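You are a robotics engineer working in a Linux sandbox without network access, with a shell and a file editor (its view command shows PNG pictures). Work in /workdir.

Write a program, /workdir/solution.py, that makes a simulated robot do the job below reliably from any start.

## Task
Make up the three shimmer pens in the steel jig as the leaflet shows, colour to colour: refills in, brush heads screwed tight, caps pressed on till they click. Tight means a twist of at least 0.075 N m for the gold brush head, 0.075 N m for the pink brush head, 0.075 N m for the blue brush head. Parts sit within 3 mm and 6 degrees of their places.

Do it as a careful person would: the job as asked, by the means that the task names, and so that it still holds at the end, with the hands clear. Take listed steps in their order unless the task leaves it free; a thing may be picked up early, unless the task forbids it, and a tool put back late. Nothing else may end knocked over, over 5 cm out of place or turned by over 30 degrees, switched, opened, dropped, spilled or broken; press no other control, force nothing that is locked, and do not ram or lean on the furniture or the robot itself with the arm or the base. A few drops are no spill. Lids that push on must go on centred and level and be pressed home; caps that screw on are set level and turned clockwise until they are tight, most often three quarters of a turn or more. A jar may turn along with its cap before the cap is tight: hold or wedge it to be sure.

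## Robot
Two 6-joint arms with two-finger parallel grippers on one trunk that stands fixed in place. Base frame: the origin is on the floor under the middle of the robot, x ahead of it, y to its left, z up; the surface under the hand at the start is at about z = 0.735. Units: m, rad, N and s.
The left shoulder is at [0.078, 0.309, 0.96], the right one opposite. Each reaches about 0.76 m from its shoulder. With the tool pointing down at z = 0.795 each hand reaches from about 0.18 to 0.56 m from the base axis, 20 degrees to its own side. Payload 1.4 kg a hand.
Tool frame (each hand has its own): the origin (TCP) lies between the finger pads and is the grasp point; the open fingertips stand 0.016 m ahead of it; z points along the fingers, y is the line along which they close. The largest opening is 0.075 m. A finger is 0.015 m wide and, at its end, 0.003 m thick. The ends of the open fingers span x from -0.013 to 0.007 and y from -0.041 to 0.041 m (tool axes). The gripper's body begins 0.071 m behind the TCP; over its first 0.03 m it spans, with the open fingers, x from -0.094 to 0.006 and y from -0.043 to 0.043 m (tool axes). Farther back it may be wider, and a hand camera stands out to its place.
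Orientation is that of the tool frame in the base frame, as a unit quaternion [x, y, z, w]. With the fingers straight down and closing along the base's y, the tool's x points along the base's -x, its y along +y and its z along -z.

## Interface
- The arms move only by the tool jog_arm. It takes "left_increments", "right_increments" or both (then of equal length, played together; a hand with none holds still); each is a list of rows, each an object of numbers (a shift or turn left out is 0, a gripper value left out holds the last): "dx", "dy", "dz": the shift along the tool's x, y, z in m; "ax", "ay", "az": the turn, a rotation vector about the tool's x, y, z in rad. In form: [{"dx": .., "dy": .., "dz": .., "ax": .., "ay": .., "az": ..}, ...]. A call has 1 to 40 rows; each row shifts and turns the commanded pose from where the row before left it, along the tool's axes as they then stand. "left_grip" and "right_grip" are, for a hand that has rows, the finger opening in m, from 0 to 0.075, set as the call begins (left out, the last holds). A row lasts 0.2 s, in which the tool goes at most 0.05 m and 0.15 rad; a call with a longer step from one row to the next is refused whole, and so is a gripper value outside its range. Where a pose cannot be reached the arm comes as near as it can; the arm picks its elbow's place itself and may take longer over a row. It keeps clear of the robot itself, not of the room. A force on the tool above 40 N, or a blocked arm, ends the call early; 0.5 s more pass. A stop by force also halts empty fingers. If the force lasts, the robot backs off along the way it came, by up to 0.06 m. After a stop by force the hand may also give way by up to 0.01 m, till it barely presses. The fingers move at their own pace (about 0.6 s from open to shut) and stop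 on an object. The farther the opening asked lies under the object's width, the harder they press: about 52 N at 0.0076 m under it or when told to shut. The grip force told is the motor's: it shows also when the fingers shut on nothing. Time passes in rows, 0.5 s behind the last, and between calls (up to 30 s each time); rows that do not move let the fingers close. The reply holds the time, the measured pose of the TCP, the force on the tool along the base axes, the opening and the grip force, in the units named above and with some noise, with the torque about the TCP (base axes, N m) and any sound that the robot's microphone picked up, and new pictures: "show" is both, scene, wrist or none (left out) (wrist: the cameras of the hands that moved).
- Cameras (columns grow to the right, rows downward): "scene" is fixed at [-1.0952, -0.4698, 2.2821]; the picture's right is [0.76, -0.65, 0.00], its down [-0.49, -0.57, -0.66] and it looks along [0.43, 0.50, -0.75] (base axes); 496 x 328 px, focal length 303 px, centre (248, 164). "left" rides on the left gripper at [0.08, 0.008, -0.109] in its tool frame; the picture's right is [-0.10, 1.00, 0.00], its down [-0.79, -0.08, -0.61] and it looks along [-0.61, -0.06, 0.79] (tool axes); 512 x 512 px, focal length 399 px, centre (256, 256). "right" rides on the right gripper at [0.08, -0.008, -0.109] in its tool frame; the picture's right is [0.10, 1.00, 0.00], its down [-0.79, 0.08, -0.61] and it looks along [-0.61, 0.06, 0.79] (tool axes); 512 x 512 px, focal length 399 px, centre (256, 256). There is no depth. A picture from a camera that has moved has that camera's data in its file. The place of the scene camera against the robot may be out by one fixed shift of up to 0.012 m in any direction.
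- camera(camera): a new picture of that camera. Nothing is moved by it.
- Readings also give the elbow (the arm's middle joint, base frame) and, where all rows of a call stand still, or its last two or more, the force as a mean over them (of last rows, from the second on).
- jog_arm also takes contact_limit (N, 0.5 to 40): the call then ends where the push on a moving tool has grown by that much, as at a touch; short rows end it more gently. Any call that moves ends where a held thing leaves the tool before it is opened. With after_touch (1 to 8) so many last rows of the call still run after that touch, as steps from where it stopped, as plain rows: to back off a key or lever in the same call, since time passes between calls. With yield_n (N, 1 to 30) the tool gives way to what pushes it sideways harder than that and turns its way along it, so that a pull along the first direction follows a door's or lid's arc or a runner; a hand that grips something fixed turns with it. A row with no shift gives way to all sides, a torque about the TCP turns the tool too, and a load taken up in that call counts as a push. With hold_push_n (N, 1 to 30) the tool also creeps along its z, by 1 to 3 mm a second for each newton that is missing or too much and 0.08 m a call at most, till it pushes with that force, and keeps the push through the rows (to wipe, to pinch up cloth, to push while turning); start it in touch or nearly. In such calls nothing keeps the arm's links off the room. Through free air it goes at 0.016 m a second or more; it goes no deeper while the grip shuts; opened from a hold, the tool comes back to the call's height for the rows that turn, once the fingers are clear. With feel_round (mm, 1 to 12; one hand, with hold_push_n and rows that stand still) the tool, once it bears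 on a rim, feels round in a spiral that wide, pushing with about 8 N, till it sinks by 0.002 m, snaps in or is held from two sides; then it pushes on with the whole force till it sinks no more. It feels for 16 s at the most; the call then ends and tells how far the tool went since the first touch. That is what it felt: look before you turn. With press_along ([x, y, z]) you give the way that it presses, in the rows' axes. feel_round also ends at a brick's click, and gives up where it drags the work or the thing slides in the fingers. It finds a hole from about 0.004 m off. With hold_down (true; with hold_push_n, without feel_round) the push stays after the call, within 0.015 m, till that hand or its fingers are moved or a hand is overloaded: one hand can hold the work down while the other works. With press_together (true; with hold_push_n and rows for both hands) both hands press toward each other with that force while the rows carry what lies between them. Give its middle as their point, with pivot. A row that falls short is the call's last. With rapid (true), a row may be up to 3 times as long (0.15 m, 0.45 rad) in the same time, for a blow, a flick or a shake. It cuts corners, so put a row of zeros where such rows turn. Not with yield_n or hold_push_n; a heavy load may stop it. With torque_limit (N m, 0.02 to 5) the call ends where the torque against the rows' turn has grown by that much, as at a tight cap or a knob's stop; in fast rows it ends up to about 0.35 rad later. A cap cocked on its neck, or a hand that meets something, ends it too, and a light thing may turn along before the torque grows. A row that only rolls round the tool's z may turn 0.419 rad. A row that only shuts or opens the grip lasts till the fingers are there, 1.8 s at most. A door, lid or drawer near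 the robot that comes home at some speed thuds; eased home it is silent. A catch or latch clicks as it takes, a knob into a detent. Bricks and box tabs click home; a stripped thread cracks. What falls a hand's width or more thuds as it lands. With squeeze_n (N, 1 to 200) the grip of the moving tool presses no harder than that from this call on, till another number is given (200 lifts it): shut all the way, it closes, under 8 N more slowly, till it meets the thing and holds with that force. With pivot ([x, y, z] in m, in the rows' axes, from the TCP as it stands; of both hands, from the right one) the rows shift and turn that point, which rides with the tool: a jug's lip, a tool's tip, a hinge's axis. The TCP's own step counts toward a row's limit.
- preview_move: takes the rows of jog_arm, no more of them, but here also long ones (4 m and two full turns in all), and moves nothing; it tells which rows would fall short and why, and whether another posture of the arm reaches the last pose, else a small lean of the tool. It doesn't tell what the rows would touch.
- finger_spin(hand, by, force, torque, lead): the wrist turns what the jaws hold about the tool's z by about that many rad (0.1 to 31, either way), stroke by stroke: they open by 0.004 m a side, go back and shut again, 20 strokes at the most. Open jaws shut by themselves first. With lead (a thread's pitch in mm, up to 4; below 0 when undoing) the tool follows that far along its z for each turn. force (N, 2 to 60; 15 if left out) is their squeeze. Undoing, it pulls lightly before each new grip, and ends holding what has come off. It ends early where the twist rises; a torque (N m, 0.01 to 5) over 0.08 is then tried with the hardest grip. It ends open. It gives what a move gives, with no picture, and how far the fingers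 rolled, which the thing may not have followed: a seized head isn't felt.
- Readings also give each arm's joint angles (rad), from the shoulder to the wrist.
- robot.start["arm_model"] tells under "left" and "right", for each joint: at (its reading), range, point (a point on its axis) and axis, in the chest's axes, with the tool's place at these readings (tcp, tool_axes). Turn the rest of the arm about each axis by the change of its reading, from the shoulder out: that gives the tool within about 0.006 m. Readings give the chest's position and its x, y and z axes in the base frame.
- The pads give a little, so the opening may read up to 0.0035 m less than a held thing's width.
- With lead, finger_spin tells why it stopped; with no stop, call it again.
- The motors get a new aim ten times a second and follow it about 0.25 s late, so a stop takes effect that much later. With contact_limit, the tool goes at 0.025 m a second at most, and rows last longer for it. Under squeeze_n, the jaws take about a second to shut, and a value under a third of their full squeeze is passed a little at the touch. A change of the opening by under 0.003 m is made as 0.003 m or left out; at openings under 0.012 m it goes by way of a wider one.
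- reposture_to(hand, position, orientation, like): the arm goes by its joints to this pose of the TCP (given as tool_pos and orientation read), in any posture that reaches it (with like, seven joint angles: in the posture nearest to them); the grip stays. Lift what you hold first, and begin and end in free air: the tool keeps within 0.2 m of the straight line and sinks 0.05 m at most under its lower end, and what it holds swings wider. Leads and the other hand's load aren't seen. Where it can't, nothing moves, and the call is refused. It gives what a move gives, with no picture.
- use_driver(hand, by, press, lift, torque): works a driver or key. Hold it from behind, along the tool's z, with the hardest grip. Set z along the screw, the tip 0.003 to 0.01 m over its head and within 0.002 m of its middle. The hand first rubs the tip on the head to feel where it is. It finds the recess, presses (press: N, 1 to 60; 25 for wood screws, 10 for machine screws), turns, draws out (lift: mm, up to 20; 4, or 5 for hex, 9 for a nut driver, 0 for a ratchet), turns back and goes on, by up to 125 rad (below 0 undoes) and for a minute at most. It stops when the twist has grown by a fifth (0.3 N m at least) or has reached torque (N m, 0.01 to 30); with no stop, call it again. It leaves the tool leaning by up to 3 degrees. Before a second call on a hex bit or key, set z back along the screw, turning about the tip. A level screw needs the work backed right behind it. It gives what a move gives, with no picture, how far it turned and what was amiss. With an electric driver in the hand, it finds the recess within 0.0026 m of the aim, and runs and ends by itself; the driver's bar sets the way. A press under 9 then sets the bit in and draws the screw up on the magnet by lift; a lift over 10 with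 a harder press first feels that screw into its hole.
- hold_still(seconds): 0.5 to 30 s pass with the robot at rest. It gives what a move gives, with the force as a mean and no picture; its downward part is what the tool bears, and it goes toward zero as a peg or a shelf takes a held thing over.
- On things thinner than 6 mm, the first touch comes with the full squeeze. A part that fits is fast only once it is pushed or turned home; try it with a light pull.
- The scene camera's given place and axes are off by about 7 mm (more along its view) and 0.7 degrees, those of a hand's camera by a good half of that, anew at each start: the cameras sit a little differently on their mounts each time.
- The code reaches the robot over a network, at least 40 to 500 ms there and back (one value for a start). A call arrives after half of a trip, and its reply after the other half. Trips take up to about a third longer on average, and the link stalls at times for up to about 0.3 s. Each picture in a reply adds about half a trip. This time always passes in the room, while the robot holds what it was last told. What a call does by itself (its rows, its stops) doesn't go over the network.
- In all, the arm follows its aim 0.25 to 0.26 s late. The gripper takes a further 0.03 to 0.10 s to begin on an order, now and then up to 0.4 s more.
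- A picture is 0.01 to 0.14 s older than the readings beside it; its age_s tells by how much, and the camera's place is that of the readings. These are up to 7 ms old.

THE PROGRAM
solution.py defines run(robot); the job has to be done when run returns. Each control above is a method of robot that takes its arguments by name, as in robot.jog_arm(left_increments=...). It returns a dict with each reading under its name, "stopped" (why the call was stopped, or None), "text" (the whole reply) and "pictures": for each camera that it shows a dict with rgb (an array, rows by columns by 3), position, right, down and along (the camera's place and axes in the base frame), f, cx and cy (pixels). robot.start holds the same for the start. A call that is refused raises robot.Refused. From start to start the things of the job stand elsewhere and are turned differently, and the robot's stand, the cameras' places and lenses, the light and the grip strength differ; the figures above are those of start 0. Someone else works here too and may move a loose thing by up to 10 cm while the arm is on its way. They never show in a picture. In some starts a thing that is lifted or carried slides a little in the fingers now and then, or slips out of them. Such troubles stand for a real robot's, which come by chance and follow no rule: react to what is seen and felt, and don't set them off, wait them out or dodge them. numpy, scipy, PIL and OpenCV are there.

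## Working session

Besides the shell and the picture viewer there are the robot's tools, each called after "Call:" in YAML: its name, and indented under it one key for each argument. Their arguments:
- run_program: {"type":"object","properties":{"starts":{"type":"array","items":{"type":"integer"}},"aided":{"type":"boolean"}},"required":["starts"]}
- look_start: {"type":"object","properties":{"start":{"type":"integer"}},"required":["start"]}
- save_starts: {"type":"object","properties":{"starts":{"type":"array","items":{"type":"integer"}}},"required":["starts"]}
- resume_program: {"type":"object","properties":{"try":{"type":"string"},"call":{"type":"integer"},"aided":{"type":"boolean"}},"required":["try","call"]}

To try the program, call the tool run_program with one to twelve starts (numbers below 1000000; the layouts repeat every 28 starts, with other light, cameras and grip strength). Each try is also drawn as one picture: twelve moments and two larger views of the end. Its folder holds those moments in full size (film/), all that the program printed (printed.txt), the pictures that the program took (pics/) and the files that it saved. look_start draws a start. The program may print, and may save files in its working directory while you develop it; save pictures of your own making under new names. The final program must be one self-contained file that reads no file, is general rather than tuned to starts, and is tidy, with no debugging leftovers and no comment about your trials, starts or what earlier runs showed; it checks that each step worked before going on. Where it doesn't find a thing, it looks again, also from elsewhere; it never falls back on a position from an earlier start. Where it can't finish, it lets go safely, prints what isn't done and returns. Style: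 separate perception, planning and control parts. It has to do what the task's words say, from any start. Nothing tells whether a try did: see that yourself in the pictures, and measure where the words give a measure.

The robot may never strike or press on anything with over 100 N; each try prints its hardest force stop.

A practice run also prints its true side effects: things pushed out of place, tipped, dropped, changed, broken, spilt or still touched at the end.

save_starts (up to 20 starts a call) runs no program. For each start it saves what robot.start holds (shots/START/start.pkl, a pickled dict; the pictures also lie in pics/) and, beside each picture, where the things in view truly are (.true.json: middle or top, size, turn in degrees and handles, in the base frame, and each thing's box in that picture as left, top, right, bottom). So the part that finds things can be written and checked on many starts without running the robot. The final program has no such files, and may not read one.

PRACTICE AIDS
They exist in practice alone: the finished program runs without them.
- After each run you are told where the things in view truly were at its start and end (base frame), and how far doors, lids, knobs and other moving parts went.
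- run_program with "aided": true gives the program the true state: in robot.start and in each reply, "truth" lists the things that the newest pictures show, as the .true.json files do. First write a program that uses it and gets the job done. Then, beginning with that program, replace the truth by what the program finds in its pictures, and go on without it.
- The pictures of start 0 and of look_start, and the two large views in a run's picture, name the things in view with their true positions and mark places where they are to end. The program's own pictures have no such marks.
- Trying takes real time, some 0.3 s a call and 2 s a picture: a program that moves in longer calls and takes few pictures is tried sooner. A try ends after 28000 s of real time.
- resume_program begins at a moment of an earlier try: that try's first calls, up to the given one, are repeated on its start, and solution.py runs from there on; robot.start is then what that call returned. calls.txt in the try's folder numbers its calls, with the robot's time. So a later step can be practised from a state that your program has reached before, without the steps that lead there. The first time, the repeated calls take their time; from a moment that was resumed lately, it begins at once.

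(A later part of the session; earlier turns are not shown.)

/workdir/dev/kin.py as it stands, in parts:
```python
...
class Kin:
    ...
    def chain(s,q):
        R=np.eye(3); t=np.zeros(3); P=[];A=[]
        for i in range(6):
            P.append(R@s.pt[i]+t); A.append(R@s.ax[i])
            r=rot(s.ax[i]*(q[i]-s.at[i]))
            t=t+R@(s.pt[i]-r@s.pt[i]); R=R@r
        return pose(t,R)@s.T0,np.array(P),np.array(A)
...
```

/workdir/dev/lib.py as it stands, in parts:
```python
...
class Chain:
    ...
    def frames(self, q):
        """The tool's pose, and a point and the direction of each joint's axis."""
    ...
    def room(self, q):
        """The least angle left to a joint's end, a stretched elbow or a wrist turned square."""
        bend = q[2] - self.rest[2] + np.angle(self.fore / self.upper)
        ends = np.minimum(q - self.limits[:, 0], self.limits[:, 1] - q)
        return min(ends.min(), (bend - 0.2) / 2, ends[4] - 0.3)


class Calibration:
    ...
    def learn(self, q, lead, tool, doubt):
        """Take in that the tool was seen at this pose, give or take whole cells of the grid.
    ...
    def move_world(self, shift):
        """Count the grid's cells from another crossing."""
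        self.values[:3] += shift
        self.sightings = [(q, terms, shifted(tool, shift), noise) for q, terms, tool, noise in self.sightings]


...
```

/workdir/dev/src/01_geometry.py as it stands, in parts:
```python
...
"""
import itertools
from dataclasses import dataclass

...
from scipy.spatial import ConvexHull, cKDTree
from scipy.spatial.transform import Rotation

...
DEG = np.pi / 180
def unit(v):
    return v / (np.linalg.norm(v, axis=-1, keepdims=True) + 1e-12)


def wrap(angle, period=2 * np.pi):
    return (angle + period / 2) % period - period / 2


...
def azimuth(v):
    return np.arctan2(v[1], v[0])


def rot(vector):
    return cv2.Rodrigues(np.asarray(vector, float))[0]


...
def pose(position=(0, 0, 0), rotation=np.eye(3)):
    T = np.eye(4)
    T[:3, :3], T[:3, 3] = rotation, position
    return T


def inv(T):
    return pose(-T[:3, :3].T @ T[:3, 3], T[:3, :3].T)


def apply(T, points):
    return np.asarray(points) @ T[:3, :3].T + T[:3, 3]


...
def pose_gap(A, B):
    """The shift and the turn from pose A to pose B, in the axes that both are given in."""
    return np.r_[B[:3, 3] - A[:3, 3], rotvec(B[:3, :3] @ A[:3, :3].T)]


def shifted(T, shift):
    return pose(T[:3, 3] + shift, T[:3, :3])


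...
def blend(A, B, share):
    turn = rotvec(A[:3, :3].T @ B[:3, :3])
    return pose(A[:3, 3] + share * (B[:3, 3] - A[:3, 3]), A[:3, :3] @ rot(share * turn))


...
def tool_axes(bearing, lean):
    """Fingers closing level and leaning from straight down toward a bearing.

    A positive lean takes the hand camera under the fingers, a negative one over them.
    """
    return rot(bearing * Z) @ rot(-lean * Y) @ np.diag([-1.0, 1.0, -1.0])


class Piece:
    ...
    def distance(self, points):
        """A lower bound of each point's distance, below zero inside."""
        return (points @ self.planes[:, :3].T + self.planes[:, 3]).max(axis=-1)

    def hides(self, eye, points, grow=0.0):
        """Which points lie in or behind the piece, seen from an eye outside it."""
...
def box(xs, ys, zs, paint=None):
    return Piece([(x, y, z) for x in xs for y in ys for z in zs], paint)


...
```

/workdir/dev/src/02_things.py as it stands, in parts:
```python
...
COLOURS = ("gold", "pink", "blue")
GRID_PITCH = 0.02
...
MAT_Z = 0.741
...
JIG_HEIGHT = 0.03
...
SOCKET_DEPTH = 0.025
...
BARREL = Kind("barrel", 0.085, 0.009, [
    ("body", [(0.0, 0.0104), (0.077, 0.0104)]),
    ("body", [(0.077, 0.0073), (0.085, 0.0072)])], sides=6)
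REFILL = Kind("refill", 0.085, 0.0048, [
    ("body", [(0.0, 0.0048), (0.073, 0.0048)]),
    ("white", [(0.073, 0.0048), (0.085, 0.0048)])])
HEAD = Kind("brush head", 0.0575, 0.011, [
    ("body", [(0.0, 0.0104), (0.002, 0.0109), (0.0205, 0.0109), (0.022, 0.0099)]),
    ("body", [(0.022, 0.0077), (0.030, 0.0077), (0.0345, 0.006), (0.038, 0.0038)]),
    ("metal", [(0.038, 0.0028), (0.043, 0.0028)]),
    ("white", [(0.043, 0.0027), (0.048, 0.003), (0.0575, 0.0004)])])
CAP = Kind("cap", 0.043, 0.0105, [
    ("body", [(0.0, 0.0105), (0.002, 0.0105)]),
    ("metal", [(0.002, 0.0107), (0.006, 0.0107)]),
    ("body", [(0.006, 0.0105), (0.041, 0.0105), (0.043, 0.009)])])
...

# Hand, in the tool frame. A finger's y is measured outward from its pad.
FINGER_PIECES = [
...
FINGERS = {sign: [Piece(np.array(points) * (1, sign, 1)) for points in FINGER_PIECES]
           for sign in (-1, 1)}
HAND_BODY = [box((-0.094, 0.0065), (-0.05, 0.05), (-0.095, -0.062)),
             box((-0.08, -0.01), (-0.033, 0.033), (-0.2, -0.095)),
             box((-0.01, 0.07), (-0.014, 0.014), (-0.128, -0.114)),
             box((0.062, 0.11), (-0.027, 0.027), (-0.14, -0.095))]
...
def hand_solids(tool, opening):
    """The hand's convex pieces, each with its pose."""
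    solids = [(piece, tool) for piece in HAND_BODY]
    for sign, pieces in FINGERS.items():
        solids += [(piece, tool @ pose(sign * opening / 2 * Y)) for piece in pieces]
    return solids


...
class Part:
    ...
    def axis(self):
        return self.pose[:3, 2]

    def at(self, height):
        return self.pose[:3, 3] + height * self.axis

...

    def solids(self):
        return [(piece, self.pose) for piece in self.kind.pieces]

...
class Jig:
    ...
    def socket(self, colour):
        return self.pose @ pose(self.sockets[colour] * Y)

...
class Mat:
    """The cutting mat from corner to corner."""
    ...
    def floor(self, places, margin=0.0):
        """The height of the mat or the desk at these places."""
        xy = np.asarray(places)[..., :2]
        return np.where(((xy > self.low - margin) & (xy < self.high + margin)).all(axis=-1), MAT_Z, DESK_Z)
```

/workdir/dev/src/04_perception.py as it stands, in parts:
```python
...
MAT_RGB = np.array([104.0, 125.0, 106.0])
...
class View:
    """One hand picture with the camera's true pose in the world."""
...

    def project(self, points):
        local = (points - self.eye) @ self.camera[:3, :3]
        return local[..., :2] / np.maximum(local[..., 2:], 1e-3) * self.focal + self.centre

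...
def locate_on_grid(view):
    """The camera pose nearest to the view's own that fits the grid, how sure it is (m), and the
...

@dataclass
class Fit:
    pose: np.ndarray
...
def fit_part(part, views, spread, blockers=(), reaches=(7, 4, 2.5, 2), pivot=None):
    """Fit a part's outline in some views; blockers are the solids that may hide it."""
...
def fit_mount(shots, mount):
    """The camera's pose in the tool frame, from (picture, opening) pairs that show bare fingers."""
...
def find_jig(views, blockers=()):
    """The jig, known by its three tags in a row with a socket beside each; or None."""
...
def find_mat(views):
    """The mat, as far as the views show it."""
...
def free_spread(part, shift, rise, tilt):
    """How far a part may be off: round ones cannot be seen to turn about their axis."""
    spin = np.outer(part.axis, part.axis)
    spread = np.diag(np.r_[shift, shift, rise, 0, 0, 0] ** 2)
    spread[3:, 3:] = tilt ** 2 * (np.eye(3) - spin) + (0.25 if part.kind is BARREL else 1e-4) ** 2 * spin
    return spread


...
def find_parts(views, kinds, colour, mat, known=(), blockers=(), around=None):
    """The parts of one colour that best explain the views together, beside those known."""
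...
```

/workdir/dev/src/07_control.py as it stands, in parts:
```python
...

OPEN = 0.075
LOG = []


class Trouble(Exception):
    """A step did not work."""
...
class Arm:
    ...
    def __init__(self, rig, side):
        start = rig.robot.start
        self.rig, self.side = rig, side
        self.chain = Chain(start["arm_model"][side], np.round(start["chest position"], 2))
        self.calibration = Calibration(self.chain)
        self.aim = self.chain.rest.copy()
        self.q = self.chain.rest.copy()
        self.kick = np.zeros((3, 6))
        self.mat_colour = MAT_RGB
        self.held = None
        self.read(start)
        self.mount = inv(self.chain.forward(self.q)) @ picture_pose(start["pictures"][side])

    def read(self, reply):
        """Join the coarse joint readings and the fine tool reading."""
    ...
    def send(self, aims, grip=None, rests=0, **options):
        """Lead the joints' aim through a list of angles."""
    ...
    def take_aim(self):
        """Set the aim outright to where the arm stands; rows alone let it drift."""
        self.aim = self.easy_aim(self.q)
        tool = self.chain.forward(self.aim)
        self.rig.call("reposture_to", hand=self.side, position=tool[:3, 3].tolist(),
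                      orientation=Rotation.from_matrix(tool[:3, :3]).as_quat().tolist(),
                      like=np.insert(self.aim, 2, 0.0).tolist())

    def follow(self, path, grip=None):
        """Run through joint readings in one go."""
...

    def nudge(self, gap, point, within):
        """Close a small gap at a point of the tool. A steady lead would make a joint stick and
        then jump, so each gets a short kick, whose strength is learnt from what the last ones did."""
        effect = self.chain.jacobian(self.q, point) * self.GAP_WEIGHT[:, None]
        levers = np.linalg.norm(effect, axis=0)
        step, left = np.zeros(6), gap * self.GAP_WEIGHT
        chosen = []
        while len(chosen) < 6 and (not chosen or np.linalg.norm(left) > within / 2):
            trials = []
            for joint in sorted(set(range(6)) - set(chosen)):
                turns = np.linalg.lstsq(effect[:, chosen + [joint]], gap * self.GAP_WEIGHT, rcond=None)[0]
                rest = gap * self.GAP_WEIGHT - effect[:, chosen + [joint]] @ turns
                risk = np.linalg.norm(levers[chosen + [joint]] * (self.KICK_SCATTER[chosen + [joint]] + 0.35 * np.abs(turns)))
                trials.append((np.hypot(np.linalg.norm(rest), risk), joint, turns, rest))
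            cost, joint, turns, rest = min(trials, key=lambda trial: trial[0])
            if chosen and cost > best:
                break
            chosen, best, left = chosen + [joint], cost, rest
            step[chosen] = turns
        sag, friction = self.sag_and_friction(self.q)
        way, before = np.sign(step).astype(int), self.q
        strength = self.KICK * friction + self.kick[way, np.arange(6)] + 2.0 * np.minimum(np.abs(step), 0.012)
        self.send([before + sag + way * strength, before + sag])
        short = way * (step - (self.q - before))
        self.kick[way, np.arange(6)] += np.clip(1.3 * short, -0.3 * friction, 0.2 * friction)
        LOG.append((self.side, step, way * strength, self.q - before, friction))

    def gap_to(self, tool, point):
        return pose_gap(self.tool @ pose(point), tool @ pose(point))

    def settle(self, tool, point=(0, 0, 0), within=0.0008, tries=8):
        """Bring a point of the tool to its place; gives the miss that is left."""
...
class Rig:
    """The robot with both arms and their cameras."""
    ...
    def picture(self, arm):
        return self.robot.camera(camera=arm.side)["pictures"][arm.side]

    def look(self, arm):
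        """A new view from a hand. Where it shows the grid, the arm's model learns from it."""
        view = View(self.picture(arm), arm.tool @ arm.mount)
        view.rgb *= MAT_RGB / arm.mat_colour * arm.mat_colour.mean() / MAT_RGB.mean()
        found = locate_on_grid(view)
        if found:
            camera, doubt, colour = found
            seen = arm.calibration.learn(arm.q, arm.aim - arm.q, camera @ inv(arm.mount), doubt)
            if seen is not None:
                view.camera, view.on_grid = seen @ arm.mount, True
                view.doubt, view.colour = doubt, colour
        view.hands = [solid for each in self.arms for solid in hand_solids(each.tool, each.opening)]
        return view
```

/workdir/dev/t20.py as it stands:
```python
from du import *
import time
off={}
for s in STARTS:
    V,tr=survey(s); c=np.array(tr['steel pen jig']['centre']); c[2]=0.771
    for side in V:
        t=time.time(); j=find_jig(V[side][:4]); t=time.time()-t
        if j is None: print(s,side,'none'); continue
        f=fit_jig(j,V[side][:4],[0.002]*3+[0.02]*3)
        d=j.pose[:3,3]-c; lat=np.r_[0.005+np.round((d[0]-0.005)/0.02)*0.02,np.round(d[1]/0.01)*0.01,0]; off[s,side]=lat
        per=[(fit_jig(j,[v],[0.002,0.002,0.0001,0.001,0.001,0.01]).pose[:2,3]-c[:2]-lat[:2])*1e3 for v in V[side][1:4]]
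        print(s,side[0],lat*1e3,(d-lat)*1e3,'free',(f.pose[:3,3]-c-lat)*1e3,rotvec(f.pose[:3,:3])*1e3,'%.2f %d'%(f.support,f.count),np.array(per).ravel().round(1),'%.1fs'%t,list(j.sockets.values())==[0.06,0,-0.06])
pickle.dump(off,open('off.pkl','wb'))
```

View /tmp/m.png

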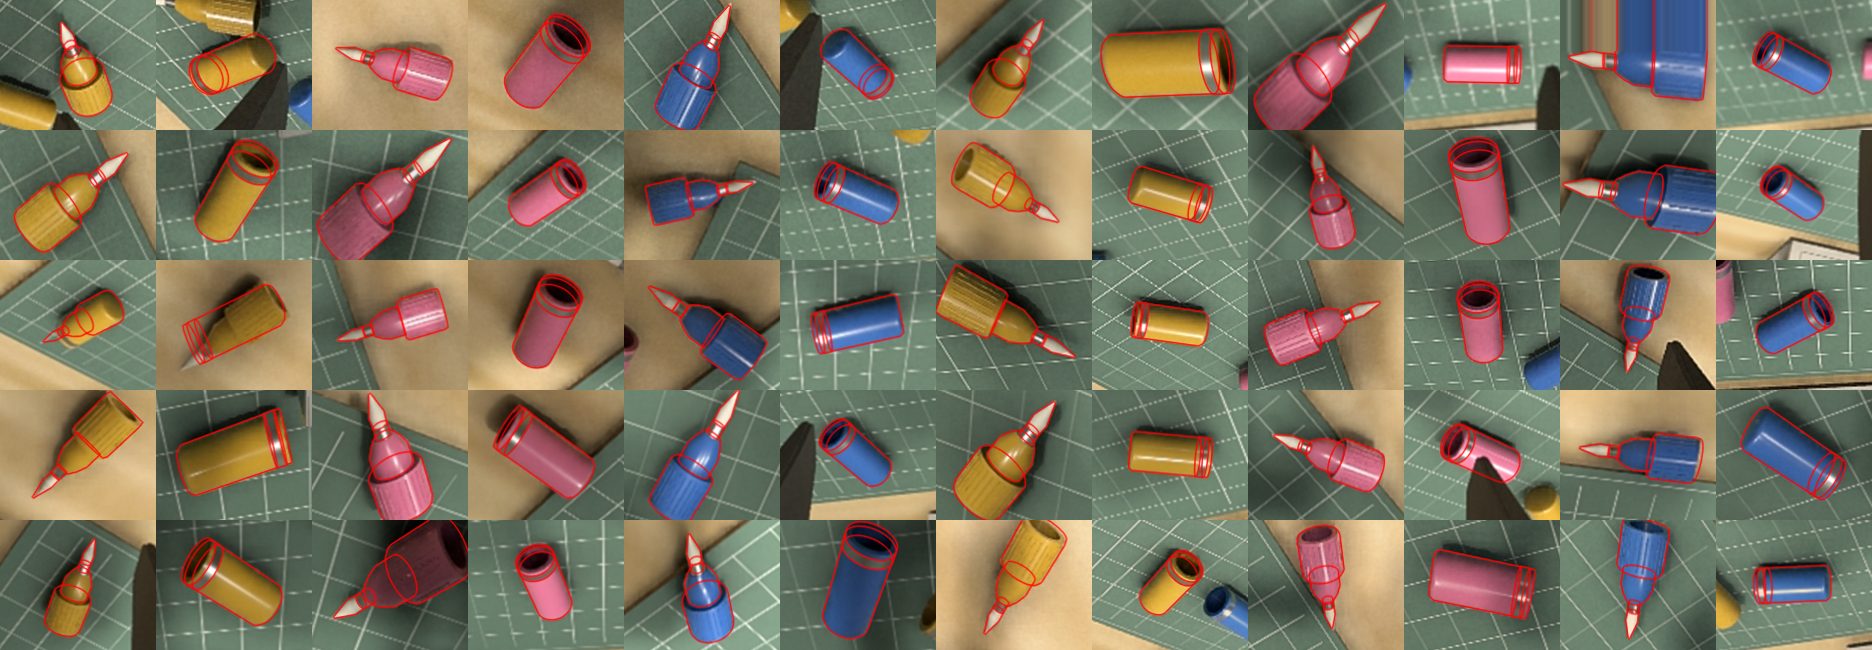

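```bash
cd /workdir
cd dev && cat > src/05_planning.py <<'P'
# ======================================================================================
# Planning
# ======================================================================================

def along_edges(piece, spacing):
    """Points spaced along the edges of a piece with few corners."""
    on_plane = np.abs(piece.points @ piece.planes[:, :3].T + piece.planes[:, 3]) < 1e-5
    points = []
    for i, j in itertools.combinations(range(len(piece.points)), 2):
        if (on_plane[i] & on_plane[j]).sum() >= 2:
            a, b = piece.points[[i, j]]
            points.append(np.linspace(a, b, int(np.linalg.norm(b - a) / spacing) + 2))
    return np.unique(np.vstack(points).round(5), axis=0)


BODY_POINTS = np.vstack([along_edges(piece, 0.015) for piece in HAND_BODY])
FINGER_POINTS = np.vstack([along_edges(piece, 0.008) for piece in FINGERS[1]])


def hand_points(opening):
    finger = FINGER_POINTS + opening / 2 * Y
    return np.vstack([BODY_POINTS, finger, finger * (1, -1, 1)])


def arm_balls(arm, q):
    """An arm's forearm and wrist as a row of balls."""
    tool, joints, _ = arm.chain.frames(q)
    joints = apply(arm.calibration.tool(q) @ inv(tool), joints)
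    middles = np.vstack([np.linspace(joints[2], joints[3], 6), joints[4], joints[5]])
    return np.c_[middles, np.full(len(middles), 0.045)]


class Space:
    """What an arm has to keep clear of."""
    FLOOR_GRACE = 0.003
    ARM_MARGIN = 0.03

    def __init__(self, mat, parts, solids, other=None):
        self.mat, self.solids = mat, solids
        self.balls = np.vstack([np.zeros((0, 4))] + [part.balls() for part in parts])
        self.other = np.zeros((0, 4))
        if other is not None:
            arm, q, opening = other
            points = apply(arm.calibration.tool(q), hand_points(opening)[::2])
            self.other = np.vstack([np.c_[points, np.zeros(len(points))], arm_balls(arm, q)])
            self.other[:, 3] += self.ARM_MARGIN

    def hand_gap(self, tool, opening):
        """The least distance between a hand and anything."""
        points = apply(tool, hand_points(opening))
        gaps = [(points[:, 2] - self.mat.floor(points, 0.003)).min() + self.FLOOR_GRACE]
        gaps += [piece.distance(apply(inv(where), points)).min() for piece, where in self.solids]
        balls = np.vstack([self.balls, self.other])
        local = apply(inv(tool), balls[:, :3])
        near = np.linalg.norm(local + 0.08 * Z, axis=1) < 0.25
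        if near.any():
            gaps += [(piece.distance(local[near] - where[:3, 3]) - balls[near, 3]).min()
                     for piece, where in hand_solids(np.eye(4), opening)]
        return min(gaps)

    def balls_gap(self, balls):
        middles, radii = balls[:, :3], balls[:, 3]
        gaps = [(middles[:, 2] - radii - self.mat.floor(middles, 0.01)).min()]
        gaps += [(piece.distance(apply(inv(where), middles)) - radii).min() for piece, where in self.solids]
        others = np.vstack([self.balls, self.other])
        if len(others):
            gaps.append((cdist(middles, others[:, :3]) - radii[:, None] - others[:, 3]).min())
        return min(gaps)

    def gap(self, arm, q, opening, load=None):
        """The same for a whole arm with its load, a part placed in the tool frame."""
        tool, balls = arm.calibration.tool(q), arm_balls(arm, q)
        if load:
            balls = np.vstack([balls, load.moved(tool).balls()])
        return min(self.hand_gap(tool, opening), self.balls_gap(balls))


def reach(arm, tool, room=0.04):
    """Joint readings for a tool pose with some room left to move, or None."""
    if np.linalg.norm(apply(tool, arm.chain.wrist_in_tool) - arm.chain.points[1]) > 0.6:
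        return None
    q = arm.calibration.joints(tool)
    return q if q is not None and arm.chain.room(q) > room else None


def line(arm, start, end, step):
    """Joint readings along a straight way of the tool, or None."""
    gap = pose_gap(start, end)
    count = int((np.linalg.norm(gap[:3]) + 0.15 * np.linalg.norm(gap[3:])) / step) + 1
    path = [reach(arm, blend(start, end, (k + 1) / count), 0.0) for k in range(count)]
    return None if any(q is None for q in path) else path


def route(arm, start, goal, space, opening, load=None):
    """The shortest of some ways through the joints' space that keeps clear, or None."""
    def between(a, b):
        return np.linspace(a, b, int(np.abs(b - a).max() / 0.04) + 2)[1:]

    def risen(q):
        tool = arm.calibration.tool(q)
        inward = unit((arm.chain.points[0] - tool[:3, 3]) * (1, 1, 0))
        shifts = [0.04 * Z, -0.05 * tool[:3, 2], 0.09 * Z + 0.02 * inward, 0.14 * Z + 0.07 * inward]
        found = [reach(arm, shifted(tool, shift), 0.0) for shift in shifts]
        return [[q]] + [[q, above] for above in found if above is not None]

    @functools.cache
    def least_gap(a, b):
        return min(space.gap(arm, q, opening, load) for q in between(np.array(a), np.array(b)))

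    high = np.r_[(start[0] + goal[0]) / 2, 0.1, 1.5, 1.0, arm.chain.rest[4], 0.0]
    ends = [min(0.02, space.gap(arm, q, opening, load)) for q in (start, goal)]
    ways = [(first, middle, last[::-1]) for first in risen(start) for last in risen(goal) for middle in ([], [high])]
    ways.sort(key=lambda way: np.abs(np.diff(sum(way, []), axis=0)).max(axis=1).sum())
    for wanted in (0.016, 0.008):
        for first, middle, last in ways:
            stops = first + middle + last
            needs = np.full(len(stops) - 1, wanted)
            needs[0] = min(needs[0], ends[0] - 0.001) if len(first) > 1 or len(stops) == 2 else wanted
            needs[-1] = min(needs[-1], ends[1] - 0.001) if len(last) > 1 or len(stops) == 2 else needs[-1]
            if all(least_gap(tuple(a), tuple(b)) >= need for a, b, need in zip(stops, stops[1:], needs)):
                return stops[1:]
    return None


def viewing_pose(arm, target, bearing, slope, distance, row):
    """The tool pose whose camera looks along a bearing, so steeply down, and has the target so far
    above its picture's middle (an angle)."""
    axes = tool_axes(bearing, 52 * DEG + row - slope) @ arm.mount[:3, :3]
    return pose(target - distance * (axes @ rot(row * X) @ Z), axes) @ inv(arm.mount)


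def plan_view(arm, points, space, bearing, slope, distance, hiding=(), turns=(0, 15, -15, 30, -30, 50, -50)):
    """Joint readings from which the camera sees some points about as wished, or None."""
    points = np.atleast_2d(points)
    choices = itertools.product(turns, (0, -10, 10, -20, 20), (1.0, 1.15, 1.35), (15, 22, 8))
    for turn, tip, scale, row in sorted(choices, key=lambda c: abs(c[0]) + abs(c[1]) + 70 * c[2] + abs(c[3] - 15)):
        tool = viewing_pose(arm, points.mean(axis=0), bearing + turn * DEG, slope + tip * DEG, distance * scale, row * DEG)
        q = reach(arm, tool)
        if q is None or space.gap(arm, q, OPEN) < 0.018:
            continue
        eye = (tool @ arm.mount)[:3, 3]
        if not any(piece.hides(apply(inv(where), eye), apply(inv(where), points)).any() for piece, where in hiding):
            return q
    return None


@dataclass
class Grip:
    """Where the fingers hold a part: so high up it, and leaning so far from its axis."""
    height: float
    lean: float
    depth: float = 0.0

    def tool(self, part_pose, spin):
        return part_pose @ pose(self.height * Z, tool_axes(spin, self.lean)) @ pose(-self.depth * Z)
P
python3 - <<'P'
s=open('src/01_geometry.py').read()
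s=s.replace("import itertools\n","import functools\nimport itertools\n").replace("from scipy.spatial.transform","from scipy.spatial.distance import cdist\nfrom scipy.spatial.transform")
open('src/01_geometry.py','w').write(s)
s=open('src/02_things.py').read()
s=s.replace('''    def solids(self):
        return [(piece, self.pose) for piece in self.kind.pieces]''','''    def moved(self, by):
        return Part(self.kind, self.colour, by @ self.pose)

    def solids(self):
        return [(piece, self.pose) for piece in self.kind.pieces]''').replace("# Hand, in the tool frame.","OPEN = 0.075\n\n# Hand, in the tool frame.").replace("@dataclass\nclass Part","@dataclass(eq=False)\nclass Part").replace("@dataclass\nclass Kind","@dataclass(eq=False)\nclass Kind")
open('src/02_things.py','w').write(s)
s=open('src/07_control.py').read()
s=s.replace("OPEN = 0.075\n","")
s=s.replace('''    def nudge(self''','''    def slide(self, tool, step=0.008):
        """Take the tool straight to a pose, so far in each row."""
        path = line(self, self.tool, tool, step)
        if path is None:
            raise Trouble(f"the {self.side} arm cannot go straight there")
        self.follow(path)

    def grip(self, opening, squeeze=200.0):
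        self.send([], opening, rests=3, squeeze_n=float(squeeze))

    def nudge(self''')
a=s.index("    def look(self")
s=s[:a]+'''    def look(self, arm):
        """A new view from a hand. Where it shows the grid, the arm's model learns from it."""
        view = View(self.picture(arm), arm.tool @ arm.mount)
        tint = np.median(arm.tints, axis=0) if arm.tints else np.ones(3)
        view.rgb /= tint
        found = locate_on_grid(view)
        if found:
            camera, doubt, colour = found
            seen = arm.calibration.learn(arm.q, arm.aim - arm.q, camera @ inv(arm.mount), doubt)
            if seen is not None:
                view.camera, view.on_grid = seen @ arm.mount, True
                if len(arm.tints) < 7:
                    arm.tints.append(tint * colour / MAT_RGB)
                    view.rgb *= tint / np.median(arm.tints, axis=0)
        view.hands = [solid for each in self.arms for solid in hand_solids(each.tool, each.opening)]
        return view
'''
s=s.replace("self.mat_colour = MAT_RGB","self.tints = []").replace("self.held = None","self.load = None")
open('src/07_control.py','w').write(s)
s=open('src/04_perception.py').read()
s=s.replace('''    def project(self, points):''','''    def move(self, shift):
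        self.camera = shifted(self.camera, shift)
        self.hands = [(piece, shifted(where, shift)) for piece, where in self.hands]

    def project(self, points):''')
open('src/04_perception.py','w').write(s)
P
cat > src/08_job.py <<'P'
# ======================================================================================
# The job
# ======================================================================================

class Bench:
    """What is known of the desk, and the looking and moving that keeps it up to date."""

    def __init__(self, rig):
        self.rig = rig
        self.mat = Mat(np.array([0.2, -1.0]), np.array([0.76, 1.0]))
        self.jig = None
        self.parts = {}
        self.stands = []
        self.views = []

    def other(self, arm):
        return self.rig.right if arm is self.rig.left else self.rig.left

    def solids(self):
        leaflet = (BACKDROP, pose((self.mat.high[0] + 0.012, 0, MAT_Z)))
        return self.stands + [leaflet] + (self.jig.solids() if self.jig else [])

    def space(self, arm, skip=(), alone=False):
        other = self.other(arm)
        return Space(self.mat, [part for part in self.parts.values() if part not in skip], self.solids(),
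                     None if alone else (other, other.q, other.opening))

    def blockers(self, *skip):
        return self.solids() + [solid for part in self.parts.values() if part not in skip for solid in part.solids()]

    def travel(self, arm, q, opening=None, skip=()):
        stops = route(arm, arm.q, q, self.space(arm, skip), max(arm.opening, opening or 0), arm.load)
        if stops is None:
            raise Trouble(f"no clear way for the {arm.side} arm")
        arm.follow(stops, opening)
        arm.take_aim()

    def park(self, arm):
        side = 1 if arm is self.rig.left else -1
        q = np.r_[0.1 * side, 0.1, 1.6, 1.2, arm.chain.rest[4], 0.0]
        if np.abs(arm.q - q).max() > 0.1:
            self.travel(arm, q)

    def look_at(self, arm, points, turn=0.0, slope=55 * DEG, distance=0.32, hiding=()):
        """A view of some points, turned so far from the arm's own bearing; or None."""
        bearing = azimuth(np.atleast_2d(points).mean(axis=0) - arm.chain.points[0]) + turn
        q = plan_view(arm, points, self.space(arm), bearing, slope, distance, hiding)
        if q is None:
            return None
        self.travel(arm, q, OPEN)
        return self.rig.look(arm)

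    def learn_mount(self, arm):
        shots = []
        for opening in (0.035, OPEN):
            arm.grip(opening)
            shots.append((self.rig.picture(arm), arm.opening))
        mount, support = fit_mount(shots, arm.mount)
        if support > 0.7:
            arm.mount = mount
        return support > 0.7

    def survey(self):
        for arm, side in ((self.rig.left, 1), (self.rig.right, -1)):
            unknown = [(box((0.25, 0.8), (-0.8, 0.8), (0.7, 0.85)), np.eye(4))]
            self.stands += unknown
            self.travel(arm, plan_view(arm, (0.52, 0.15 * side, MAT_Z), self.space(arm), -0.3 * side, 60 * DEG, 0.33))
            self.learn_mount(arm)
            views = [self.look_at(arm, (0.52, y * side - 0.02, MAT_Z), turn * side, slope * DEG)
                     for y, turn, slope in ((0.15, 0.0, 60), (0.08, 0.3, 53), (0.0, -0.3, 47), (-0.03, 0.3, 42))]
            views = [view for view in views if view and view.on_grid]
            jig = find_jig(views)
            if self.jig:
                cells = np.round((self.jig.pose - jig.pose)[:3, 3] / GRID_PITCH) * GRID_PITCH
                arm.calibration.move_world(cells)
                for view in views:
                    view.move(cells)
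            else:
                self.jig = jig
            places = (((0.02, 0.22, 0.8, 50), (0.02, 0.22, 0.0, 55), (0.02, 0.22, -0.6, 50)) if side > 0 else
                      ((0.1, 0.17, 0.6, 50), (-0.1, 0.17, -0.6, 72), (-0.12, 0.36, -0.4, 72), (0.1, 0.35, -0.6, 50)))
            for x, y, turn, slope in places:
                views.append(self.look_at(arm, self.jig.pose[:3, 3] + (x, y * side, -JIG_HEIGHT), turn * side, slope * DEG))
            self.views.append([view for view in views if view])
            self.park(arm)
            self.stands = []
        self.mat = find_mat(sum(self.views, []))
        for views, kinds in zip(self.views, ((BARREL, REFILL), (HEAD, CAP))):
            for colour in COLOURS:
                for part in find_parts(views, kinds, colour, self.mat, list(self.parts.values()), self.jig.solids()):
                    self.parts[part.kind, colour] = part
        self.stands = [(STAND, pose(part.at(0))) for part in self.parts.values() if part.axis[2] > 0.9]
P
python3 - <<'P'
s=open('src/02_things.py').read()
s=s.replace("OPEN = 0.075\n","STAND = box((-0.019, 0.019), (-0.03, 0.03), (0.0, 0.022))\nBACKDROP = box((0.0, 0.3), (-1.0, 1.0), (0.0, 0.28))\n\nOPEN = 0.075\n")
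open('src/02_things.py','w').write(s)
P
cat > x0.py <<'P'
import pickle, time, traceback
np.set_printoptions(precision=2,suppress=True,linewidth=170)
def dump(B,name='state.pkl'):
    rig=B.rig; robot=rig.robot; views=B.views; rig.robot=None; B.views=[]; reply=rig.reply; rig.reply=None
    pickle.dump((B,NCALL[0]),open(name,'wb')); rig.robot=robot; B.views=views; rig.reply=reply
NCALL=[0]
def snap(view,name,parts=(),centre=None,scale=2):
    im=cv2.resize(np.clip(view.rgb[...,::-1],0,255).astype('u1'),None,fx=scale,fy=scale,interpolation=cv2.INTER_CUBIC)
    for part in parts:
        for p,w in part.solids():
            cv2.polylines(im,[cv2.convexHull(((view.project(apply(w,p.points))*scale-0.5)*8).astype('i4'))],True,(0,0,255),1,cv2.LINE_AA,3)
    if centre is not None: im=cv2.getRectSubPix(im,(460,460),tuple(map(float,view.project(centre)*scale)))
    SN[0]+=1; cv2.putText(im,name,(4,16),0,0.55,(0,255,255),2); cv2.imwrite('snap%03d.png'%SN[0],im)
SN=[0]
P
cat > x1.py <<'P'
def plan_standing(B,arm,part,target,height,spins,place_spins,opening):
    best=None; space=B.space(arm,[part],True)
    def options(grip,P,spins,lift):
        out=[]
        for s in spins:
            T=grip.tool(P,s); qs=[reach(arm,shifted(T,z*Z),0.06) for z in (0,lift)]
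            if any(q is None for q in qs): continue
            g=space.hand_gap(T,opening)
            if g>0.004: out.append((min(g,0.015)*100+min(min(arm.chain.room(q) for q in qs),0.2)*5,s))
        return max(out,default=None)
    for lean in np.arange(15,66,5)*DEG:
        grip=Grip(height,lean); a=options(grip,part.pose,spins,0.04); b=options(grip,target,place_spins,0.04 if part.kind is BARREL else 0.085)
        if a and b and (best is None or a[0]+b[0]-lean>best[0]): best=(a[0]+b[0]-lean,grip,a[1],b[1])
    return best
def observe(B,arm,points,tool,opening):
    eye=B.other(arm); q=arm.calibration.joints(tool)
    space=Space(B.mat,list(B.parts.values()),B.solids(),(arm,q,opening))
    b=azimuth(tool[:3,1]); own=azimuth(np.mean(points,axis=0)-eye.chain.points[0]); b=own+wrap(b-own,np.pi)
    qe=plan_view(eye,points,space,b,35*DEG,0.22,hand_solids(tool,opening))
    B.travel(eye,qe,OPEN); return eye
def pick(B,arm,part,grip,spin,opening,squeeze,lift):
    T=grip.tool(part.pose,spin); pre=T@pose(-0.035*Z)
    B.travel(arm,reach(arm,pre),opening)
    v=B.rig.look(arm); f=fit_part(part,[v],free_spread(part,0.001,0.0007,0.01),B.blockers(part))
    print('prefit',v.on_grid,'%.2f'%f.support,pose_gap(part.pose,f.pose)*1e3); part.pose=f.pose
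    T=grip.tool(part.pose,spin); arm.slide(T,0.005); m=arm.settle(T)
    arm.grip(0.0,squeeze); print('settle %.1f'%(m*1e3),arm.steps,'width',arm.opening,arm.grip_force,'moved',arm.gap_to(T,(0,0,0))*1e3)
    del B.parts[part.kind,part.colour]; arm.load=part.moved(inv(T))
    arm.slide(shifted(arm.tool,lift*Z),0.005)
def measure(B,arm,eye,name=None):
    views=[B.rig.look(arm),B.rig.look(eye)]; part=arm.load.moved(arm.tool)
    f=fit_part(part,views,free_spread(part,0.002,0.002,0.04),B.blockers(),(5,3,2)); d=pose_gap(part.pose,f.pose); part.pose=f.pose; arm.load=part.moved(inv(arm.tool))
    print(' held',[v.on_grid for v in views],'%.2f'%f.support,f.count,d*1e3)
    if name:
        for v in views: snap(v,name,[part],part.at(0.015))
    return part,views
def run(robot):
    rig=Rig(robot); B=Bench(rig); t=time.time(); B.survey(); print(len(B.parts),time.time()-t,rig.reply['time_s'])
    arm=rig.left
    for colour in ('blue','pink','gold'):
        part=B.parts[BARREL,colour]; mouth=B.jig.socket(colour); target=mouth@pose(-SOCKET_DEPTH*Z); six=np.arange(6)*60*DEG
        _,grip,s0,s1=plan_standing(B,arm,part,target,0.066,six,six,0.036); print(colour,grip,s0/DEG,s1/DEG)
        B.park(rig.right)
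        pick(B,arm,part,grip,s0,0.036,20,0.04)
        goal=mouth@pose(rotation=rot((s1-s0)*Z)); T=shifted(goal,0.012*Z)@inv(arm.load.pose)
        B.travel(arm,reach(arm,T)); eye=observe(B,arm,[mouth[:3,3],mouth[:3,3]+0.03*Z],T,arm.opening)
        measure(B,arm,eye)
        hover=shifted(goal,0.003*Z); arm.slide(hover@inv(arm.load.pose),0.003); arm.settle(hover@inv(arm.load.pose),arm.load.pose[:3,3])
        for k in range(8):
            part,views=measure(B,arm,eye,colour if k==0 else None); gap=pose_gap(part.pose,hover); print('  gap',gap*1e3)
            if np.linalg.norm(gap[:2])<0.0005: break
            arm.nudge(gap,arm.load.pose[:3,3],0.0004)
        for z in (-0.004,-0.015,-0.024,-0.03):
            arm.slide(shifted(goal,z*Z)@inv(arm.load.pose),0.002); print('  at',z,(arm.load.moved(arm.tool).at(0)-mouth[:3,3])*1e3,rig.reply['left_ft_force'])
        part,views=measure(B,arm,eye,colour+' in'); print('  depth',(part.at(0)-mouth[:3,3])*1e3)
        arm.grip(0.036); arm.load=None; arm.slide(arm.tool@pose(-0.04*Z)); B.parts[BARREL,colour]=part
        views=[rig.look(arm),rig.look(eye)]; f=fit_part(part,views,free_spread(part,0.002,0.003,0.04),B.blockers(part)); part.pose=f.pose
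        print('  rest',f.support,(part.at(0)-mouth[:3,3])*1e3,(part.at(0.085)-mouth[:3,3])*1e3)
    dump(B)
P
cd .. && dev/build.sh dev/x0.py dev/x1.py
```

```text
(no output)
```

Call:
run_program:
  starts: [1]

```text
start 1: the program crashed; ended at 323 s after 237 calls; force stops 0; side effects: none; picture: runs/020_start1/film.png
truly, at the start (base frame, m): gold pen barrel middle [0.47, 0.2, 0.783], turned -90.0 degrees; gold shimmer refill middle [0.57, 0.145, 0.783], turned -90.0 degrees; pink pen barrel middle [0.47, 0.145, 0.783], turned -90.0 degrees; blue pen barrel middle [0.47, 0.255, 0.783], turned -90.0 degrees; gold brush head middle [0.538, -0.283, 0.752], turned -138.0 degrees; gold pen cap middle [0.578, -0.289, 0.752], turned 150.0 degrees; pink brush head middle [0.318, -0.143, 0.743], turned -45.0 degrees; pink pen cap middle [0.597, -0.438, 0.746], turned -99.0 degrees; blue brush head middle [0.41, -0.264, 0.752], turned -161.0 degrees; blue pen cap middle [0.627, -0.261, 0.752], turned -143.0 degrees; steel pen jig middle [0.505, -0.02, 0.756], turned -90.0 degrees; green project board middle [0.555, -0.02, 0.749], turned -90.0 degrees
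truly, at the end (base frame, m): gold pen barrel middle [0.505, 0.04, 0.791], turned -89.0 degrees; gold shimmer refill middle [0.57, 0.145, 0.783], turned -90.0 degrees; pink pen barrel middle [0.505, -0.02, 0.791], turned -90.0 degrees; pink shimmer refill middle [0.57, 0.255, 0.783], turned -90.0 degrees; blue pen barrel middle [0.505, -0.08, 0.791], turned -150.0 degrees; blue shimmer refill middle [0.57, 0.2, 0.783], turned -90.0 degrees; blue brush head middle [0.409, -0.262, 0.752], turned 116.0 degrees; blue pen cap middle [0.627, -0.263, 0.752], turned -79.0 degrees; steel pen jig middle [0.505, -0.02, 0.756], turned -90.0 degrees; green project board middle [0.555, -0.02, 0.749], turned -90.0 degrees; shimmer pen leaflet middle [0.839, -0.04, 0.868], turned -92.0 degrees
12  1.5   0.56 31.01]
  depth [  0.83  -0.09 -22.55]
  rest 0.7307692307692307 [  0.79  -0.09 -22.47] [ 0.59 -0.22 62.53]
pink Grip(height=0.066, lean=np.float64(0.4363323129985824), depth=0.0) 300.0 300.0
prefit True 0.83 [-0.27  0.52 -0.52 -2.4  -0.45 -6.36]
settle 0.8 7 width 0.0175 16.0 moved [-0.25 -0.51 -0.3  30.1  -2.52 20.01]
 held [True, True] 0.78 240 [-0.3   2.06  0.78 28.22  0.43 10.15]
 held [True, True] 0.78 236 [-0.14 -0.05  0.03  0.01  2.88 -2.89]
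  gap [ 1.03  1.17  0.38 -6.77  6.49 22.94]
 held [True, True] 0.78 236 [-0.08 -0.01 -0.02 -1.51  1.26 -3.94]
  gap [  0.19  -0.19   0.48 -10.68   8.61  23.99]
  at -0.004 [-0.42 -0.6  -1.46] [7.3, -5.7, -0.4]
  at -0.015 [-0.6  -1.17 -8.69] [-0.4, 1.1, -0.7]
  at -0.024 [ -0.45  -1.15 -19.38] [4.0, -3.4, 0.9]
  at -0.03 [  0.26  -0.67 -21.14] [4.0, -2.8, 1.8]
 held [True, True] 0.68 132 [ -0.27  -0.13   0.71  -0.86   3.98 -26.02]
  depth [  0.21  -0.56 -20.14]
  rest 0.807843137254902 [  0.4   -0.48 -22.41] [ 0.25 -0.52 62.59]
gold Grip(height=0.066, lean=np.float64(0.2617993877991494), depth=0.0) 300.0 300.0
prefit True 0.76 [ 0.29 -0.04  0.94  4.31 -3.83  6.14]
settle 0.7 6 width 0.0178 15.7 moved [ 0.65 -0.05 -0.72 18.39 -3.53 11.37]
 held [True, True] 0.73 198 [  0.64  -0.27   0.11  -4.96 -10.13  13.66]
 held [True, True] 0.62 170 [-0.38  0.52 -0.44 16.4  10.22 -9.47]
  gap [ -0.64  -1.51  -0.95 -26.88  -4.62  13.2 ]
 held [True, True] 0.68 177 [  0.11  -0.34   0.2   -8.72  -4.06 -10.49]
  gap [ -0.18  -0.29  -1.12 -14.67  -2.68  24.71]
  at -0.004 [  0.08  -0.66 -10.09] [3.5, -2.7, -0.3]
  at -0.015 [  0.38  -0.49 -18.98] [-2.0, 0.8, -1.4]
  at -0.024 [  0.24  -0.29 -22.27] [4.3, -2.6, 1.1]
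  at -0.03 [  0.85   0.06 -22.47] [4.7, -4.1, 0.6]
 held [True, True] 0.70 117 [-0.34  0.19 -0.25  6.76  8.4  -3.03]
  depth [ -0.03  -0.36 -22.31]
  rest 0.6954545454545454 [  0.39  -0.01 -22.5 ] [ 0.1  -0.24 62.5 ]
Traceback (most recent call last):
  File "solution.py", line 1506, in run
    dump(B)
    ~~~~^^^
  File "solution.py", line 1436, in dump
    pickle.dump((B,NCALL[0]),open(name,'wb')); rig.robot=robot; B.views=views; rig.reply=reply
    ~~~~~~~~~~~^^^^^^^^^^^^^^^^^^^^^^^^^^^^^^
_pickle.PicklingError: Can't pickle <class '<run_path>.Bench'>: import of module '<run_path>' failed
```

```bash
cd /workdir && ls dev dev/src && wc -l dev/src/*.py dev/x*.py && cat dev/build.sh
```

```text
dev:
build.sh
du.py
e1.py
e10.py
e11.py
e12.py
e2.py
e3.py
e4.py
e5.py
e6.py
e7.py
e8.py
e9.py
grid.py
kin.py
lib.py
lib0.py
mont.py
off.pkl
ortho.py
plot.py
src
t1.py
t10.py
t11.py
t12.py
t13.py
t14.py
t15.py
t16.py
t17.py
t18.py
t19.py
t2.py
t20.py
t21.py
t22.py
t23.py
t3.py
t4.py
t5.py
t6.py
t7.py
t8.py
t9.py
x0.py
x1.py

dev/src:
01_geometry.py
02_things.py
03_kinematics.py
04_perception.py
05_planning.py
07_control.py
08_job.py
  141 dev/src/01_geometry.py
  149 dev/src/02_things.py
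  177 dev/src/03_kinematics.py
  509 dev/src/04_perception.py
  155 dev/src/05_planning.py
  194 dev/src/07_control.py
   92 dev/src/08_job.py
   14 dev/x0.py
   59 dev/x1.py
 1490 total
#!/bin/bash
cd /workdir
python3 - "$@" <<'P'
import sys,glob
parts=[open(f).read().strip('\n') for f in sorted(glob.glob('dev/src/*.py'))]
open('dev/lib.py','w').write('\n\n\n'.join(parts)+'\n')
parts+=[open(f).read().strip('\n') for f in sys.argv[1:]]
open('solution.py','w').write('\n\n\n'.join(parts)+'\n')
P
python3 -m py_compile solution.py
```

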